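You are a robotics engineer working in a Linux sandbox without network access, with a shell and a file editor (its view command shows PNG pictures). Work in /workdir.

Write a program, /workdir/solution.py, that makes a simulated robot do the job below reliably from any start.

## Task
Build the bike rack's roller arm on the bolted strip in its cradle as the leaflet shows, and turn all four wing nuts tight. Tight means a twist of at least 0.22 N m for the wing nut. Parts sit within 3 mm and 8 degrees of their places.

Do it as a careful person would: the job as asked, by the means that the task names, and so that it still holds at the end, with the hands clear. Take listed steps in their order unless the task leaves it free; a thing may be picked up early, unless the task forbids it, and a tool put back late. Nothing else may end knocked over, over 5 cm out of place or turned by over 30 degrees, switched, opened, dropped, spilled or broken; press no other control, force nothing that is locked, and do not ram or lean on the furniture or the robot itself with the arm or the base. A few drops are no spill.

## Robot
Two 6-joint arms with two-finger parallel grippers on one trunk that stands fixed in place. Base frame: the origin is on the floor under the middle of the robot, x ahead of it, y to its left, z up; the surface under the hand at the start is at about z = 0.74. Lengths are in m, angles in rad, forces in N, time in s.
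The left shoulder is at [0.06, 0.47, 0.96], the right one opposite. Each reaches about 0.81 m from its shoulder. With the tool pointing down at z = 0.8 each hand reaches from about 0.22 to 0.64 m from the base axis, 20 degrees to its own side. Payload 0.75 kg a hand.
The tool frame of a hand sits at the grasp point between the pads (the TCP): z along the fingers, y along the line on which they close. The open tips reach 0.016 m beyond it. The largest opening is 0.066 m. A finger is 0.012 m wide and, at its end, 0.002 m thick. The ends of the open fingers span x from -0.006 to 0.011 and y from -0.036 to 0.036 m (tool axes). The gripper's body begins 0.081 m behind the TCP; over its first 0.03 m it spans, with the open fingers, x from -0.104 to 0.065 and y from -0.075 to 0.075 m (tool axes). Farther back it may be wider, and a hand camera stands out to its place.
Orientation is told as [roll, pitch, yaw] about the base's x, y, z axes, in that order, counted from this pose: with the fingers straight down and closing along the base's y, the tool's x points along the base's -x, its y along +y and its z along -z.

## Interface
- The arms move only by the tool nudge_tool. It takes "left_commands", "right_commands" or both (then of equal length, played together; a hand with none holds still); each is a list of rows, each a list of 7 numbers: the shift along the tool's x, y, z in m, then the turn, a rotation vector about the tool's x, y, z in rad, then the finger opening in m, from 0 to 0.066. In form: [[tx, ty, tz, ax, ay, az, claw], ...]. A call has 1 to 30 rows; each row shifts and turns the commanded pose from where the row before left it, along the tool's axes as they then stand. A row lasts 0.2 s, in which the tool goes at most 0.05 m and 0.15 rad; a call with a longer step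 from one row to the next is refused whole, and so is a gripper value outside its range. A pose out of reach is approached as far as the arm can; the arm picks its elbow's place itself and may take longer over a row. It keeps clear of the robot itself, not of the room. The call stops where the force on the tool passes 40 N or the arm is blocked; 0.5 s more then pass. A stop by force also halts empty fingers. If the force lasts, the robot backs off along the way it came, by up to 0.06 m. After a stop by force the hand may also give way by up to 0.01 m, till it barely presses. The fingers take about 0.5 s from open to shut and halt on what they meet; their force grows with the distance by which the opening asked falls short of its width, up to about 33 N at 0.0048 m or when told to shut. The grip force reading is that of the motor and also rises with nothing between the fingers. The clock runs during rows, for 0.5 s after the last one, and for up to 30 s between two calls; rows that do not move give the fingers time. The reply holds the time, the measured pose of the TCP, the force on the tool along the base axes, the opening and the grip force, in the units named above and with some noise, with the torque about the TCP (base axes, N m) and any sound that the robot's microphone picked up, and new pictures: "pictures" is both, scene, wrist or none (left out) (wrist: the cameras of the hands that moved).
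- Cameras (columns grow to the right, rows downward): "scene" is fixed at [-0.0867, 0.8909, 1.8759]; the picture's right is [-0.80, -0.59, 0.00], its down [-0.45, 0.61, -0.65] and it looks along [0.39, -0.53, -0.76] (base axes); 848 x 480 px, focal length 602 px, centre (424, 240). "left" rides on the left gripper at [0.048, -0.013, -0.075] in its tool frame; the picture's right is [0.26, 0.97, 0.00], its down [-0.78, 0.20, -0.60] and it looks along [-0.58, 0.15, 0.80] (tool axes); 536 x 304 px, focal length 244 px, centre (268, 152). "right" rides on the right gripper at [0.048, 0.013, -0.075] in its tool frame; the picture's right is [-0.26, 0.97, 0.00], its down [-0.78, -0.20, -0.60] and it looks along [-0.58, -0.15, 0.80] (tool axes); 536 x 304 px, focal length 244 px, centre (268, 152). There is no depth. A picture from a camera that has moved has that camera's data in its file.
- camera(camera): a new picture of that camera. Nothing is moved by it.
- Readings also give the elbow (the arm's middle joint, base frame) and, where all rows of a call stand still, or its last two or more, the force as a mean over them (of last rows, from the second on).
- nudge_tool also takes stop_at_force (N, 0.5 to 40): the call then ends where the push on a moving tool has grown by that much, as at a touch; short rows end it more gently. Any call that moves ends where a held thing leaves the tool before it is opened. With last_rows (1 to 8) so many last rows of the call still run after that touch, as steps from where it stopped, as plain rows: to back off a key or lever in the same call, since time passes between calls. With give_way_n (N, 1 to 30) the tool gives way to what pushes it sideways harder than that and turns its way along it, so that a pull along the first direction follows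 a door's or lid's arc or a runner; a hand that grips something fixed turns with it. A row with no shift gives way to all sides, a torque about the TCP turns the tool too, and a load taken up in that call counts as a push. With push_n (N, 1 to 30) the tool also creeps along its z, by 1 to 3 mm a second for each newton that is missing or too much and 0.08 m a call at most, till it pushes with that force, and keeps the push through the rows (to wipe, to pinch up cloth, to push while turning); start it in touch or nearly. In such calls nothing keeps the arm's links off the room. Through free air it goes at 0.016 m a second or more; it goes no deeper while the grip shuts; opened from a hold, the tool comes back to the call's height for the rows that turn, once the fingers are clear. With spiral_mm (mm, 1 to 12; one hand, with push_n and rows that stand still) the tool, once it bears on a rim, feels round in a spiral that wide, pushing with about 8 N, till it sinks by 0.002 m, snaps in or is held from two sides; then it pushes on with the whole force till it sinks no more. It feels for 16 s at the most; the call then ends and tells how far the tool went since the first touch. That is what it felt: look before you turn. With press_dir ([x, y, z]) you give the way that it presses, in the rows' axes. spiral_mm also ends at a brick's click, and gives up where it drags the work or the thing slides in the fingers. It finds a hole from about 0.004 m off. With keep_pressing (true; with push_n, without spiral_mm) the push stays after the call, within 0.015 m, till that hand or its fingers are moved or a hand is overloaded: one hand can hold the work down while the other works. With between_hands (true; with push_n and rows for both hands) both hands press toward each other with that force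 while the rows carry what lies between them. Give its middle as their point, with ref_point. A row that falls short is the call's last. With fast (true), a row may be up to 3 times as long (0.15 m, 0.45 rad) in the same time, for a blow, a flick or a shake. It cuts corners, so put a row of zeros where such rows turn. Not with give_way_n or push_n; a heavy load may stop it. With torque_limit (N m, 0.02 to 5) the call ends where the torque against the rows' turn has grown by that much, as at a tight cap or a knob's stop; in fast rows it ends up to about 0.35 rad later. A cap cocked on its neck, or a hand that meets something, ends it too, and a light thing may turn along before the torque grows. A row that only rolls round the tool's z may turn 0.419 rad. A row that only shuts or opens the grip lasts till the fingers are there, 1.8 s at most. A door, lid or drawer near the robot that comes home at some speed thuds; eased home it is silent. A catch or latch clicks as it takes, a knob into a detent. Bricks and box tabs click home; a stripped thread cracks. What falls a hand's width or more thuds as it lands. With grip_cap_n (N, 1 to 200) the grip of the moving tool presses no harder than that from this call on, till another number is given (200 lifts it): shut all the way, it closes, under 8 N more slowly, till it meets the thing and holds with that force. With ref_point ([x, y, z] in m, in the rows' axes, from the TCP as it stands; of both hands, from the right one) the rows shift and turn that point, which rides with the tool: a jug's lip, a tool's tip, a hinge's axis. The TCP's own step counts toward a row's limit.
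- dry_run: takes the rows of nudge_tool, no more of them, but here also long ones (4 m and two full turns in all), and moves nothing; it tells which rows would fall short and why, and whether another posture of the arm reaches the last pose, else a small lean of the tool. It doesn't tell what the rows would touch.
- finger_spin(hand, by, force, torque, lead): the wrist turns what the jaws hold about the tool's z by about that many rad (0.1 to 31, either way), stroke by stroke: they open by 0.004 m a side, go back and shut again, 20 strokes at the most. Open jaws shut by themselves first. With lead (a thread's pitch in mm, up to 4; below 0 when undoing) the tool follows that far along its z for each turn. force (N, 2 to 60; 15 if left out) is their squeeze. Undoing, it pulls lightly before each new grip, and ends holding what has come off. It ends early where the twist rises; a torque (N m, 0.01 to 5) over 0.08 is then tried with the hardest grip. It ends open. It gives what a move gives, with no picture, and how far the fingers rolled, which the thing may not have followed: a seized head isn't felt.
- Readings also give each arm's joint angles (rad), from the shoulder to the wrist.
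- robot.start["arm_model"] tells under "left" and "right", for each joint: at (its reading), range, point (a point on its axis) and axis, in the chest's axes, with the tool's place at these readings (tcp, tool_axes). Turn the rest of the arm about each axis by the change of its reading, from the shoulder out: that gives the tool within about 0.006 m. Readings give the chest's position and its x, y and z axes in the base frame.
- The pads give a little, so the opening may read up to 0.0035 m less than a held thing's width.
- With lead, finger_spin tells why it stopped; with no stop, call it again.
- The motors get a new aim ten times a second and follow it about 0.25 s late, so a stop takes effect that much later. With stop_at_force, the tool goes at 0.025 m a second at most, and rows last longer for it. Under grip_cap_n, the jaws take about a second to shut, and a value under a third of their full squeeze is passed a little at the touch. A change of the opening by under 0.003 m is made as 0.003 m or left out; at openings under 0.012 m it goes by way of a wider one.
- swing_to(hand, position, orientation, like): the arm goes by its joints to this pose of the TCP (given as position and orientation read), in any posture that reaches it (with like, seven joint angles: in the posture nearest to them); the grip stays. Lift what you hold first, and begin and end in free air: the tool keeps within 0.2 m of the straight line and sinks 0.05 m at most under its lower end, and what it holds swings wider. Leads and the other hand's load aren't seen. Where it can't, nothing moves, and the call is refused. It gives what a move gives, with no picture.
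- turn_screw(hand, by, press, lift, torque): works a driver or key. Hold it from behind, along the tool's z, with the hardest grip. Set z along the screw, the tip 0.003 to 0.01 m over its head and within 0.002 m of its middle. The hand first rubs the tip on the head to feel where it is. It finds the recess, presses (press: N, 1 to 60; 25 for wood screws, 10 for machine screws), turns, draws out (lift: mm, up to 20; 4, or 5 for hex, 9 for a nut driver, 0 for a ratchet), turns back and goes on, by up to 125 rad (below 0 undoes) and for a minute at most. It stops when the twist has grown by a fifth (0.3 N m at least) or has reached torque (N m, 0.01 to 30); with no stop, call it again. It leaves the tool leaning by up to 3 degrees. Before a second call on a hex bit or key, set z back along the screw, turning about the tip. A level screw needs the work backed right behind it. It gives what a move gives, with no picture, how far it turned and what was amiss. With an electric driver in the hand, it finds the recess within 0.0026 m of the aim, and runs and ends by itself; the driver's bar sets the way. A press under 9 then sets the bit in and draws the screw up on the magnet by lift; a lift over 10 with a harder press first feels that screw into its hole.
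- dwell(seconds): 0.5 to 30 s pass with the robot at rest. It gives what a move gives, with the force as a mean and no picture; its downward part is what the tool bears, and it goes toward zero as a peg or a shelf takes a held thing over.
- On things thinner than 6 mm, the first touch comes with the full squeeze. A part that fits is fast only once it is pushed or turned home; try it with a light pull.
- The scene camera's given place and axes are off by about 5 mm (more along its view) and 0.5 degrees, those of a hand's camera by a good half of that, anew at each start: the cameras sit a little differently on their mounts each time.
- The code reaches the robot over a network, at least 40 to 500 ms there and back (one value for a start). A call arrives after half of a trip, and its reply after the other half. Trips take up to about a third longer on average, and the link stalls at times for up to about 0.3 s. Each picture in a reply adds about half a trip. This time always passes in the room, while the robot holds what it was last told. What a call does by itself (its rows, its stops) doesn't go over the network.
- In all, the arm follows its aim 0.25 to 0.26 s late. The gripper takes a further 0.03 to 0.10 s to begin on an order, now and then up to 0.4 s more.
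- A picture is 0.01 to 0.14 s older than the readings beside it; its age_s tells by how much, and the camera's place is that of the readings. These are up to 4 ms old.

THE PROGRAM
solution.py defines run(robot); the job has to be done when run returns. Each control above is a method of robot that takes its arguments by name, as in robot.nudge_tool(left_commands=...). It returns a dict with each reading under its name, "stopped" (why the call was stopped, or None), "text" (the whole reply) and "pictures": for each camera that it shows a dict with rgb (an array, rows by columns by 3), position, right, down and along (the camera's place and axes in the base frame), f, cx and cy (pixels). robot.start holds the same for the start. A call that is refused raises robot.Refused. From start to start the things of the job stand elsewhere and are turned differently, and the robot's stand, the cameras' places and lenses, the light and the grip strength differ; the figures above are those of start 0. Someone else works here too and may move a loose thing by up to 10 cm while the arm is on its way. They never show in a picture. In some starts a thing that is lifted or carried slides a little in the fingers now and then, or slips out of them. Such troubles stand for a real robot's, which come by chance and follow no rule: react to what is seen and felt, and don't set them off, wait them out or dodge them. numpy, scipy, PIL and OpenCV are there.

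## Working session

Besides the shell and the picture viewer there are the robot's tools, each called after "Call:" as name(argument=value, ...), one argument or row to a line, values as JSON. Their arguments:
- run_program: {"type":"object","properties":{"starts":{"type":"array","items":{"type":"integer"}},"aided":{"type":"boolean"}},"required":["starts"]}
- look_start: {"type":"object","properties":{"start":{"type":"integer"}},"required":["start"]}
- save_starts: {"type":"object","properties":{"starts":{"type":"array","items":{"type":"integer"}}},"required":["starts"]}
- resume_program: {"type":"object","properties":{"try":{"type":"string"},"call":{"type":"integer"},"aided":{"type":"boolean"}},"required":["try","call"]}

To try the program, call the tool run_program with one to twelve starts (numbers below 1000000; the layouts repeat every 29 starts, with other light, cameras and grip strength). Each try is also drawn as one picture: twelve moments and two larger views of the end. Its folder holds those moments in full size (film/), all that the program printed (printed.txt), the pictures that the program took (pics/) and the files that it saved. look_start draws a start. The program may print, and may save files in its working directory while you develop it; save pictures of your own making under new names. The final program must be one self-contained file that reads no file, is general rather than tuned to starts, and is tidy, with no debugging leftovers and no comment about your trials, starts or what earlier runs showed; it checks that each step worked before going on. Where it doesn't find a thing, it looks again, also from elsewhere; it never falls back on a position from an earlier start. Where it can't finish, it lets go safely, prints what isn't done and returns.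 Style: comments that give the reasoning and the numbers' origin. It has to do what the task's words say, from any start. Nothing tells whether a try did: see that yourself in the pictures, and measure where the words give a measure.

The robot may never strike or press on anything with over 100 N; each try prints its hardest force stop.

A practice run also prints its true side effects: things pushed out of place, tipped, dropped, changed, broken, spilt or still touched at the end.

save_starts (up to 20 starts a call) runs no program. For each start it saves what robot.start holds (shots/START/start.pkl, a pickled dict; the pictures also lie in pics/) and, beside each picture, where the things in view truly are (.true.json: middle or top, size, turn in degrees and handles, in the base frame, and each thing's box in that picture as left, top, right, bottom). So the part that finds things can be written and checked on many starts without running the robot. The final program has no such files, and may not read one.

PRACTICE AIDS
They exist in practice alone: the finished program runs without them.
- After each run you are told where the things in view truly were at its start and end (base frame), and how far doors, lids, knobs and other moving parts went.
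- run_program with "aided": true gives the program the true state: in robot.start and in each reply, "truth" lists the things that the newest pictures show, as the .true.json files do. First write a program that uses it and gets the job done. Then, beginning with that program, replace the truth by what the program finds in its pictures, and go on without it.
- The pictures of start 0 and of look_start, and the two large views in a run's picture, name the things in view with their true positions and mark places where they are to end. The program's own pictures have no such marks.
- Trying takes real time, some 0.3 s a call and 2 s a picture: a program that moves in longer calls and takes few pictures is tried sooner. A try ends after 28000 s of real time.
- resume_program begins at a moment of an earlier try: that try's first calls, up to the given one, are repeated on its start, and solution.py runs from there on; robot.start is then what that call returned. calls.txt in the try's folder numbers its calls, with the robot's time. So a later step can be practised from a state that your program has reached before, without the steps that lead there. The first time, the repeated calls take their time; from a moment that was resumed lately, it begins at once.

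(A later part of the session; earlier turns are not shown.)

```bash
cd /workdir; wc -l src/*.py; ls; cat b.sh
```

```text
   123 src/01_base.py
   113 src/02_solid.py
   265 src/03_arm.py
   125 src/04_view.py
   301 src/05_bench.py
   106 src/06_fit.py
   103 src/07_parts.py
   148 src/08_world.py
   275 src/09_plan.py
   213 src/10_find.py
   482 src/11_work.py
   166 src/12_strip.py
   141 src/13_nuts.py
    51 src/14_run.py
  2612 total
__pycache__
b.sh
bak
cache
d.py
dev.py
exp
mont.py
off.py
par.sh
pics
runs
shots
solution.py
src
start0
t10.py
t11.py
t12.py
t13.py
t14.py
t15.py
t16.py
t17.py
t18.py
t19.py
t20.py
t21.py
t22.py
t23.py
t24.py
t25.py
t26.py
t27.py
t28.py
t29.py
t30.py
t31.py
t32.py
t33.py
t34.py
t35.py
t36.py
t37.py
t38.py
t39.py
t40.py
t41.py
t42.py
t43.py
t44.py
t45.py
t46.py
t47.py
t48.py
t49.py
t50.py
t51.py
t52.py
t53.py
t54.py
t55.py
t56.py
t57.py
t58.py
t59.py
t60.py
t61.py
t62.py
t63.py
t64.py
t65.py
t66.py
t67.py
t68.py
t69.py
t70.py
t71.py
t72.py
t73.py
t74.py
t75.py
t76.py
t77.py
t78.py
t79.py
t8.py
t9.py
#!/bin/bash
cat src/*.py exp/log.py exp/common.py exp/$1.py > solution.py && python3 -m py_compile solution.py && echo built $1
```

```bash
cd /workdir; cat src/13_nuts.py
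```

```text
# ---------------------------------------------------------------- turning the wing nuts

# The fingers stand to both sides of the hub like a fork, and push the wings round with their edges. Nothing is
# squeezed, so the hand may lean and be off the bolt's axis by some millimetres.
FORK = 0.027            # while it comes down
NARROW_FORK = 0.021     # while it turns: a wing's tip could slip past the wide one
SLACK = 0.72            # from its middle position, the fork turns this far before it meets the wings
PITCH = 0.00125
LIFT = 0.028            # this far back, the fingertips are clear of the wings
# The torque reading includes up to 0.1 N m of the wrist's friction, so this leaves about twice the 0.22 N m asked for.
TIGHT = 0.55


def fork_axis(world, index):
    """The arm that reaches a nut with the least lean, and the direction of its fingers."""
    point = world.bolt(index).p + 0.02 * UP
    for lean in np.arange(0, 0.7, 0.02):
        for arm in sorted(world.arms, key=lambda arm: norm(arm.shoulder - point)):
            z = turn(lean * np.cross(unit((point - arm.shoulder) * [1, 1, 0]), UP)) @ -UP
            if joint_room((arm.motors_for(backed(Pose(point, axes(z, [0, 1, 0])), [0, LIFT]))) * [1, 1, 1, 1, 1, 0]).min() > 0.02:
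                return arm, z
    raise Trouble("a bolt is out of reach")


def fork_pose(arm, nut, z):
    """The tool's pose astride a nut, with the wrist wound back as far as it goes."""
    # The lower fingertip stays 3 mm over the nut's foot, and the tool's axis meets the nut's half way up the wings.
    tips = max(0.006, 0.003 + 0.018 * norm(z[:2]))
    place = nut.pose.out(NUT_FOOT) + 0.013 * UP + ((0.013 - tips) / -z[2] - 0.016) * z
    tools = Pose(place, axes(z, np.outer([1, -1], np.cross(z, nut.pose.R[:, 1]))))
    spin = arm.motors_for(tools)[:, 5]
    return tools[np.where(spin > JOINT_LOW[5], spin, np.inf).argmin()]


def spin_rows(arm, angle, step):
    count = int(abs(angle) / step) + 1
    return [[0, 0, 0, 0, 0, angle / count, arm.opening]] * count


class NutFitter(StripFitter):
    def see_nut(self, index, views):
        """Finds how the nut on a bolt is turned and where it is, and tells how surely. Its height takes two views to tell."""
        nut = self.world.stacks[index][-1]
        score, nut.pose = self.fit_nut(index, upright(nut.pose), views, 0.002 if len(views) > 1 else 0.0003, 0.12 if nut.turns < 1 else 0.03)
        return score

    def astride(self, arm, z, index):
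        """Sets the fork on a nut, with one look before the wrist winds back and one after."""
        hands, nut = Hands(arm), self.world.stacks[index][-1]

        def wind_back():
            angle = arm.motors_for(fork_pose(arm, nut, z))[5] - arm.q[5]
            if abs(angle) > 0.2:
                self.rise(arm, nut.pose.p[2] + NUT.length / 2 + 0.006)
                arm.send(spin_rows(arm, angle, 0.4))

        above = backed(fork_pose(arm, nut, z), LIFT)
        if norm(above.p - arm.pose.p) > 0.008 or angle_between(z, arm.pose.z) > 0.1:
            self.world.go(arm, above.turned(2.4 * z))
        if arm.opening != FORK:
            hands.grip(FORK)
        views = [look(arm)]
        self.see_nut(index, views)
        wind_back()
        if self.see_nut(index, views + [look(arm)]) < (0.5 if nut.turns < 2 else 0.45):
            raise Trouble("the wing nut is not to be seen on its bolt")
        wind_back()
        tool = fork_pose(arm, nut, z)
        hands.line([backed(tool, 0.008)], 0.01)
        hands.line([tool], 0.004)
        dbg("astride", off=tool.into(arm.pose.p), spin=arm.q[5])

    def stroke(self, arm, nut, slowly):
        """Turns the fork to the wrist's end. Tells whether the nut held it up before."""
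        start = arm.q[5]
        rows = spin_rows(arm, JOINT_HIGH[5] - start, 0.05 if slowly else 0.4)
        stopped = arm.send(rows, may_stop=True, torque_limit=0.15)
        dbg("stroke", spin=[start, arm.q[5]], torque=arm.motor_torques()[5], stopped=(stopped or "")[:20])
        angle = max(arm.q[5] - start - SLACK, 0)
        nut.turns += angle / (2 * np.pi)
        nut.pose = nut.pose.turned(-angle * UP).shifted(-angle / (2 * np.pi) * PITCH * UP)
        return bool(stopped)

    def pull_tight(self, arm, nut):
        """Turns on in steps that can't overshoot: a seated nut takes up to 6 N m per rad. Tells whether the torque was reached."""
        start = arm.q[5]
        for _ in range(50):
            missing = TIGHT + arm.motor_torques()[5]
            dbg("pull", spin=100 * arm.q[5], torque=TIGHT - missing, width=arm.width)
            if missing < 0 or arm.q[5] > JOINT_HIGH[5] + 0.08:
                break
            arm.send(spin_rows(arm, (missing + 0.1) / 6, 0.4) + arm.still(2), may_stop=True)
        nut.pose = nut.pose.turned(-max(arm.q[5] - start - 0.15, 0) * UP)
        return missing < 0

    def tighten(self, index):
        """Runs the nut on a bolt down, half a turn to a stroke, and pulls it tight."""
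        nut, (arm, z) = self.world.stacks[index][-1], fork_axis(self.world, index)
        hands = Hands(arm)
        self.make_way(arm)
        for _ in range(30):
            self.astride(arm, z, index)
            gap = nut.pose.out(NUT_FOOT)[2] - BUILT_TOP
            # The nut is down after six turns. A stop takes effect 0.25 s late, so the last two are slow.
            hands.grip(NARROW_FORK)
            held_up = self.stroke(arm, nut, nut.turns > 4 or gap < 0.002)
            # A nut that binds more than 4.5 mm over the strip is cocked on the thread, and is turned back a little.
            cocked = held_up and gap > 0.0045
            tight = held_up and not cocked and self.pull_tight(arm, nut)
            arm.opening = FORK
            back = min(2 * SLACK + 0.5 if cocked else 0.6, arm.q[5] - JOINT_LOW[5])
            arm.send(spin_rows(arm, -back, 0.25), may_stop=True)
            hands.line([backed(arm.pose, LIFT)], 0.012)
            if tight:
                return
        raise Trouble("the wing nut does not run down")

    def fasten(self, index):
        """Sees to it that a bolt has its nut, and that this is tight."""
        world, stack = self.world, self.world.stacks[index]
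        for attempt in range(4):
            if stack[-1].kind is not NUT:
                self.bring(NUT, index)
            try:
                return self.tighten(index)
            except Trouble as trouble:
                print(f"Trying again: {trouble}.")
                dbg("trouble", str(trouble))
                self.rise(fork_axis(world, index)[0], BOLT_TIP + 0.03)
                # Only a nut that has not taken the thread yet can have fallen off.
                if stack[-1].turns < 2:
                    turns = stack.pop().turns
                    if self.seek_on_bolt(NUT, index):
                        stack[-1].turns = turns
                    else:
                        self.seek_near(NUT, world.bolt(index).p)
                elif attempt:
                    self.find_cradle()
        raise Trouble(f"the wing nut on bolt {index + 1} could not be tightened")
```

```bash
cd /workdir; cat src/14_run.py; cat src/01_base.py; cat src/03_arm.py
```

```text
# ---------------------------------------------------------------- the job

def prepare(arms):
    """Surveys the table, from other viewpoints if need be, and notes the loose parts."""
    for offset in (0, 0.03, 0.06):
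        try:
            world, views = survey(arms, offset)
            break
        except Trouble as trouble:
            print(f"Looking again: {trouble}.")
    else:
        raise Trouble("the cradle, the peg boards and the leaflet could not all be found")
    fitter = NutFitter(world)
    world.loose = [fitter.settle(part) for part in Search(world, views).parts(SUPPLY, world.cradle.pose.p, (0.3, 0.63))]
    return fitter


def let_go(fitter):
    """Puts down whatever the hands still hold, and takes them out of the way."""
    world = fitter.world
    if any(arm.held and arm.held.kind in STRIP_ENDS.values() for arm in world.arms):
        fitter.lay_back()
    for arm in world.arms:
        fitter.empty(arm)
        world.park(arm)


def run(robot):
    steps = [(f"{kind.name} on bolt {index + 1}", NutFitter.bring, (kind, index)) for kind, index in sum(STACKING, [])]
    steps.append(("top strip on the bolts", NutFitter.set_strip, ()))
    steps += [(f"wing nut tight on bolt {index + 1}", NutFitter.fasten, (index,)) for index in (0, 3, 1, 2)]
    # Tightening one nut may draw the strip down from under another, so the first three are tried once more.
    steps += [(f"second check of the wing nut on bolt {index + 1}", NutFitter.fasten, (index,)) for index in (1, 3, 0)]
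    fitter = None
    try:
        fitter = prepare([Arm(robot, side) for side in ("left", "right")])
        while steps:
            name, step, arguments = steps[0]
            dbg("state", fitter.world, name)
            step(fitter, *arguments)
            steps.pop(0)
        print("The roller arm is built and its four wing nuts are tight.")
    except (Trouble, robot.Refused) as trouble:
        print(f"Giving up: {trouble}. Not done: {', '.join(step[0] for step in steps)}.")
    try:
        if fitter:
            let_go(fitter)
    except (Trouble, robot.Refused) as trouble:
        print(f"The hands could not be taken clear: {trouble}.")
"""Builds the bike rack's roller arm on the bolted strip and tightens its four wing nuts."""
import contextlib
import functools

import cv2
import numpy as np
from scipy.optimize import least_squares, minimize
from scipy.spatial import ConvexHull
from scipy.spatial.transform import Rotation

UP = np.array([0.0, 0.0, 1.0])
TOOL_DOWN = np.diag([-1.0, 1.0, -1.0])      # the tool's axes at zero roll, pitch and yaw
OPEN = 0.066
EMPTY = 0.0008                              # shut fingers read less than this with nothing between them


class Trouble(Exception):
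    """A step did not work; the text says what was seen or felt."""


# ---------------------------------------------------------------- geometry

def norm(v):
    return np.linalg.norm(v, axis=-1)


def unit(v):
    v = np.asarray(v, float)
    return v / (norm(v)[..., None] + 1e-12)


def dot(a, b):
    return (np.asarray(a) * b).sum(-1)


def angle_between(a, b):
    return np.arccos(np.clip(dot(unit(a), unit(b)), -1, 1))


def wrap(angle, period=2 * np.pi):
    return (angle + period / 2) % period - period / 2


def heading(angle):
    """The level unit vector(s) at this angle from the base's x."""
    angle = np.asarray(angle, float)
    return np.stack([np.cos(angle), np.sin(angle), 0 * angle], -1)


def turn(vector):
    """Rotation matrices from rotation vectors."""
    vector = np.array(vector, float)
    return Rotation.from_rotvec(vector.reshape(-1, 3)).as_matrix().reshape(vector.shape + (3,))


def turn_vector(matrix):
    return Rotation.from_matrix(matrix.reshape(-1, 3, 3)).as_rotvec().reshape(matrix.shape[:-1])


def about(axis, angle):
    """Rotation matrices about the x (0), y (1) or z (2) axis."""
    angle = np.asarray(angle, float)
    i, j = (axis + 1) % 3, (axis + 2) % 3
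    m = np.zeros(angle.shape + (3, 3))
    m[..., axis, axis] = 1
    m[..., i, i] = m[..., j, j] = np.cos(angle)
    m[..., j, i] = np.sin(angle)
    m[..., i, j] = -np.sin(angle)
    return m


def axes(z, y):
    """Right-handed axes with this z, and y as near to the given one as can be."""
    z = unit(z)
    x = unit(np.cross(y, z))
    return np.stack(np.broadcast_arrays(x, np.cross(z, x), z), -1)


def apply(matrix, vector):
    return (matrix @ np.asarray(vector, float)[..., None])[..., 0]


class Pose:
    """A place p and axes R (columns); both may carry leading array dimensions."""

    def __init__(self, p=(0.0, 0.0, 0.0), R=np.eye(3)):
        self.p, self.R = np.array(p, float), np.array(R, float)

    def __matmul__(self, other):
        return Pose(self.p + apply(self.R, other.p), self.R @ other.R)

    def __getitem__(self, index):
        shape = np.broadcast_shapes(self.p.shape[:-1], self.R.shape[:-2])
        return Pose(np.broadcast_to(self.p, shape + (3,))[index], np.broadcast_to(self.R, shape + (3, 3))[index])

    def inv(self):
        back = np.swapaxes(self.R, -1, -2)
        return Pose(-apply(back, self.p), back)

    def out(self, points):
        """Points given in this pose's axes, told in the parent's."""
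        points = np.asarray(points, float)
        return points @ np.swapaxes(self.R, -1, -2) + (self.p[..., None, :] if self.p.ndim > 1 else self.p)

    def into(self, points):
        return (np.asarray(points, float) - self.p) @ self.R

    def shifted(self, shift):
        return Pose(self.p + shift, self.R)

    def turned(self, vector, pivot=None):
        """Turned by a rotation vector of the parent's axes about a point (its own place if none)."""
        pivot = self.p if pivot is None else np.asarray(pivot, float)
        matrix = turn(vector)
        return Pose(pivot + apply(matrix, self.p - pivot), matrix @ self.R)

    def toward(self, other, share):
        share = np.asarray(share, float)[..., None]
        return Pose(self.p + share * (other.p - self.p), turn(share * turn_vector(other.R @ self.R.T)) @ self.R)

    @property
    def z(self):
        return self.R[..., 2]


# ---------------------------------------------------------------- the arms

LINK_TO_TOOL = np.array([[0.0, 0, 1], [0, 1, 0], [-1, 0, 0]])
# Joints: azimuth, shoulder, elbow, forearm roll, wrist pitch, spin. Plans keep inside these limits:
# the arm model's ranges less a margin, the elbow short of straight, the wrist off its singular pose.
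JOINT_LOW = np.array([-2.0, -1.1, 0.52, -2.2, 0.25, -2.85])
JOINT_HIGH = np.array([2.0, 1.17, 2.85, 2.2, 2.1, 2.85])
# A joint stands still until its motor's torque passes its friction. FRICTION (N m) is a little less
# than that torque as the readings show it; the shoulder's grows with the wrist's reach (N m per m,
# sinking and rising). GIVE (rad per N m) is the lag of a joint behind its aim.
FRICTION = np.array([0.2, 0.0, 0.7, 0.06, 0.15, 0.025])
SHOULDER_FRICTION = (2.0, 4.3)
GIVE = np.array([0.004, 0.007, 0.004, 0.02, 0.012, 0.035])
# What the motors' readings don't show, with its expected size: joint offsets (6), sag of shoulder,
# elbow, forearm roll and wrist per metre of lever (4), the shoulder's place (3), and the camera's
# turn (3) and shift (3) on its mount.
ERROR_SIZE = np.array([0.03, 0.03, 0.03, 0.07, 0.07, 0.08, 0.02, 0.02, 0.08, 0.08,
                       0.002, 0.001, 0.005, 0.005, 0.005, 0.005, 0.0022, 0.0018, 0.003])


def joint_room(q):
    return np.minimum(q - JOINT_LOW, JOINT_HIGH - q).min(-1)


class Arm:
    """One arm: its kinematics, its latest readings, and moves to true (calibrated) tool poses."""

    def __init__(self, robot, side):
        self.robot, self.side = robot, side
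        self.sign = 1 if side == "left" else -1
        model = robot.start["arm_model"][side]
        point = np.array(model["point"])
        self.shoulder = point[1] + robot.start["chest position"]
        upper = point[3] - point[1]
        self.upper, self.fore = norm(upper), norm(point[5] - point[3])
        self.hand = norm(model["tcp"] - point[5])
        self.bend = np.arctan2(np.copysign(norm(upper[:2]), upper[0]), upper[2]) - model["at"][1]
        self.error = np.zeros(len(ERROR_SIZE))
        self.opening = OPEN
        self.held = None                # the part in the fingers, with its pose in the tool's axes
        self.read(robot.start)
        self.mount = self.reading.inv() @ camera_pose(robot.start["pictures"][side])

    def chain(self, q):
        """The tool's pose, and each joint's axis and a point on it."""
        azimuth, lift, elbow, roll, pitch, spin = np.moveaxis(q, -1, 0)
        base = about(2, azimuth)
        fore = base @ about(1, lift + elbow - np.pi / 2)
        rolled = fore @ about(0, roll)
        hand = rolled @ about(1, pitch)
        mid = self.shoulder + self.upper * (base @ about(1, lift + self.bend))[..., 2]
        wrist = mid + self.fore * fore[..., 0]
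        tool = Pose(wrist + self.hand * hand[..., 0], hand @ about(0, spin) @ LINK_TO_TOOL)
        top = 0 * mid + self.shoulder
        return (tool, np.stack([base[..., 2], base[..., 1], base[..., 1], fore[..., 0], rolled[..., 1], hand[..., 0]], -2),
                np.stack([top, top, mid, wrist, wrist, wrist], -2))

    def forward(self, q):
        return self.chain(q)[0]

    def inverse(self, pose):
        """Joint angles with the elbow up; a pose out of reach gives a straight elbow."""
        w = pose.p - self.hand * pose.z - self.shoulder
        far, azimuth = norm(w), np.arctan2(w[..., 1], w[..., 0])
        fold = np.arccos(np.clip((far ** 2 - self.upper ** 2 - self.fore ** 2) / (2 * self.upper * self.fore), -1, 1))
        lift = (np.arctan2(norm(w[..., :2]), w[..., 2]) - self.bend
                - np.arctan2(self.fore * np.sin(fold), self.upper + self.fore * np.cos(fold)))
        elbow = fold + self.bend
        fore = about(2, azimuth) @ about(1, lift + elbow - np.pi / 2)
        m = np.swapaxes(fore, -1, -2) @ pose.R @ LINK_TO_TOOL.T
        return np.stack([azimuth, lift, elbow, np.arctan2(m[..., 1, 0], -m[..., 2, 0]),
                         np.arccos(np.clip(m[..., 0, 0], -1, 1)), np.arctan2(m[..., 0, 1], m[..., 0, 2])], -1)

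    def joint_error(self, q, error):
        tool, axis, point = self.chain(q)
        # The weight of the hand acts about 0.12 m behind the TCP.
        lever = dot(np.cross((tool.p - 0.12 * tool.z)[..., None, :] - point, -UP), axis)
        sag = lever[..., 1:5] * error[..., 6:10]
        return error[..., :6] + np.pad(sag, [(0, 0)] * (sag.ndim - 1) + [(1, 1)])

    def true_pose(self, q, error=None):
        """Where the tool really is when the motors read q."""
        error = self.error if error is None else error
        return self.forward(q + self.joint_error(q, error)).shifted(error[..., 10:13])

    def true_mount(self, error=None):
        error = self.error if error is None else error
        return Pose(self.mount.p + error[..., 16:19], self.mount.R @ turn(error[..., 13:16]))

    def motors_for(self, pose):
        q = self.inverse(pose.shifted(-self.error[10:13]))
        return q - self.joint_error(q, self.error)

    def room(self, pose):
        """How far (rad) the nearest joint is inside its limits at this pose; below 0: out of reach."""
        return joint_room(self.inverse(pose) - self.error[:6])

    def read(self, reply):
        get = lambda name: np.array(reply[f"{self.side}_{name}"], float)
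        self.reply = reply
        self.reading = Pose(get("position"), Rotation.from_euler("xyz", get("orientation")).as_matrix() @ TOOL_DOWN)
        self.q = self.inverse(self.reading)
        self.force, self.torque = get("force"), get("wrist_torque")
        self.width, self.squeeze = float(get("width")), float(get("grasp_force"))
        return reply

    @property
    def pose(self):
        return self.true_pose(self.q)

    def motor_torques(self):
        """The torque left in each motor beyond the weight: the force reading belongs to the three
        joints that carry the wrist, the torque reading to the wrist's own."""
        _, axis, point = self.chain(self.q)
        return np.r_[np.cross(axis[:3], point[3] - point[:3]) @ self.force, axis[3:] @ self.torque]

    def aims(self, path):
        """Aims for a path of motor angles: each joint is led by what its friction takes up."""
        held, lead, last, out = self.motor_torques(), np.zeros(6), self.q, []
        for q in path:
            way, friction = np.sign(q - last), FRICTION.copy()
            reach = norm(self.chain(q)[2][3, :2] - self.shoulder[:2])
            friction[1] = reach * SHOULDER_FRICTION[int(way[1] < 0)]
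            moves = np.abs(q - last) > 0.001
            lead = np.where(moves, way * GIVE * np.maximum(friction + way * held, 0), lead)
            last = np.where(moves, q, last)
            out.append(q + lead)
        return self.forward(np.array(out))

    def rows_to(self, aims):
        rows, last = [], self.reading
        for k in range(len(aims.p)):
            step = last.inv() @ aims[k]
            count = int(max(norm(step.p) / 0.048, norm(turn_vector(step.R)) / 0.145)) + 1
            for i in range(count):
                small = Pose().toward(step, i / count).inv() @ Pose().toward(step, (i + 1) / count)
                rows.append([*small.p, *turn_vector(small.R), self.opening])
            last = aims[k]
        return rows

    def still(self, count):
        return [[0.0] * 6 + [self.opening]] * count

    def send(self, rows, **options):
        return play({self: rows}, **options)

    def holds(self):
        """Whether the fingers still have their part. After a stop, they need a moment to tell."""
        if self.held:
            with contextlib.suppress(Trouble):
                self.send(self.still(5))
        return self.held is not None

    def joint_path(self, start, end):
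        dense = self.forward(start + np.linspace(0, 1, 11)[:, None] * (end - start))
        span = max(norm(np.diff(dense.p, axis=0)).max() / 0.04,
                   norm(turn_vector(dense.R[1:] @ np.swapaxes(dense.R[:-1], 1, 2))).max() / 0.13)
        count = int(10 * span) + 1
        return start + np.arange(1, count + 1)[:, None] / count * (end - start)

    def follow(self, path):
        self.send(self.rows_to(self.aims(path)))

    def swing(self, goal):
        """A move straight in the joints, which never runs into a joint's limit on the way."""
        self.follow(self.joint_path(self.q, self.motors_for(goal)))


def play(rows, may_stop=False, **options):
    """Plays each arm's rows, 30 to a call. A stop is trouble unless it is expected; then it is told."""
    count = max(map(len, rows.values()))
    for k in range(0, count, 30):
        commands = {arm.side + "_commands": np.array(own + arm.still(count - len(own)))[k:k + 30].tolist() for arm, own in rows.items()}
        reply = next(iter(rows)).robot.nudge_tool(**commands, **options)
        for arm in rows:
            arm.read(reply)
        for arm in rows:
            if arm.held and arm.width < EMPTY:
                lost, arm.held = arm.held, None
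                raise Trouble(f"the {lost.kind.name} has slipped out of the {arm.side} hand")
        if reply["stopped"] and not may_stop:
            raise Trouble(f"a move was stopped: {reply['stopped']}")
        if reply["stopped"]:
            break
    return reply["stopped"]


class Hands:
    """Fine moves of one hand, or of both with one thing between them. Goals are lists of poses, one for each hand."""

    def __init__(self, *arms):
        self.arms = arms

    @property
    def poses(self):
        return [arm.pose for arm in self.arms]

    def grip(self, opening, force=200):
        for arm in self.arms:
            arm.opening = float(opening)
        play({arm: arm.still(1) for arm in self.arms}, grip_cap_n=force)

    def tied(self, goals, turn_too=False):
        """Two hands on one thing can't change their distance or turn on their own, and must not keep trying to."""
        if len(self.arms) == 1 or self.arms[0].held is None:
            return goals
        (a, b), apart = self.poses, goals[0].p - goals[1].p
        stretch = (norm(apart) - norm(a.p - b.p)) * unit(apart) / 2
        return [Pose(goal.p + way * stretch, goal.R if turn_too else pose.R) for goal, pose, way in zip(goals, (a, b), (-1, 1))]

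    def follow(self, paths):
        play({arm: arm.rows_to(arm.aims(arm.motors_for(path))) for arm, path in zip(self.arms, paths)})

    def line(self, goals, step=0.025):
        """A straight move, `step` metres to a row."""
        pairs = list(zip(self.poses, self.tied(goals, turn_too=True)))
        count = 1 + int(max(max(norm(goal.p - here.p) / step, norm(turn_vector(goal.R @ here.R.T)) / 0.11) for here, goal in pairs))
        self.follow([here.toward(goal, np.arange(1, count + 1) / count) for here, goal in pairs])

    def shift(self, shift, step=0.025):
        self.line([pose.shifted(shift) for pose in self.poses], step)

    def creep(self, goals, ways):
        """Comes up to the goals along `ways` in ever shorter steps, each of which also corrects the error across. It never
        goes back: joints that keep their direction follow within 0.6 mm, whereas one that reverses lags by millimetres."""
        ways = np.broadcast_to(ways, (len(goals), 3))
        for _ in range(5):
            aims = self.tied(goals)
            ahead = dot([aim.p - pose.p for aim, pose in zip(aims, self.poses)], ways).max()
            if ahead < 0.0015:
                break
            self.line([aim.shifted(-way * (0.4 * ahead if ahead > 0.005 else 0)) for aim, way in zip(aims, ways)], 0.008)

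    def press(self, distance, starts=None, step=0.002):
        """Sinks in one slow stroke, from the start poses if they are given, and tells how far each hand fell short.
        The soft arm presses with about 0.6 N for each millimetre of that."""
        starts = self.tied(starts or self.poses)
        drops = np.linspace(0, distance, int(distance / step) + 2)[1:, None] * UP
        self.follow([start.shifted(-drops) for start in starts])
        return np.array([pose.p[2] - start.p[2] + distance for pose, start in zip(self.poses, starts)])

    def touch_down(self):
        """Feels for the table up to 3 mm below. In free air, the joints' friction reads as up to 5 N.
        It then only eases the motors: a step back up would make the hand jump."""
        arm = self.arms[0]
        for _ in range(2):
            if arm.force[2] < 7:
                self.press(0.0015)
        if arm.force[2] > 9:
            arm.send(arm.rows_to(arm.forward(arm.q + 0.4 * GIVE * arm.motor_torques())[None]))

    def lower(self, distance):
        """Sinks in several strokes, until it is there or held up."""
        starts, count = self.poses, int(distance / 0.016) + 1
        for k in range(count):
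            short = self.press(distance / count, [start.shifted(-k * distance / count * UP) for start in starts], 0.006)
            if short.max() > 0.005:
                break
        return short + (count - 1 - k) * distance / count


def camera_pose(picture):
    return Pose(picture["position"], axes(picture["along"], picture["down"]))
```

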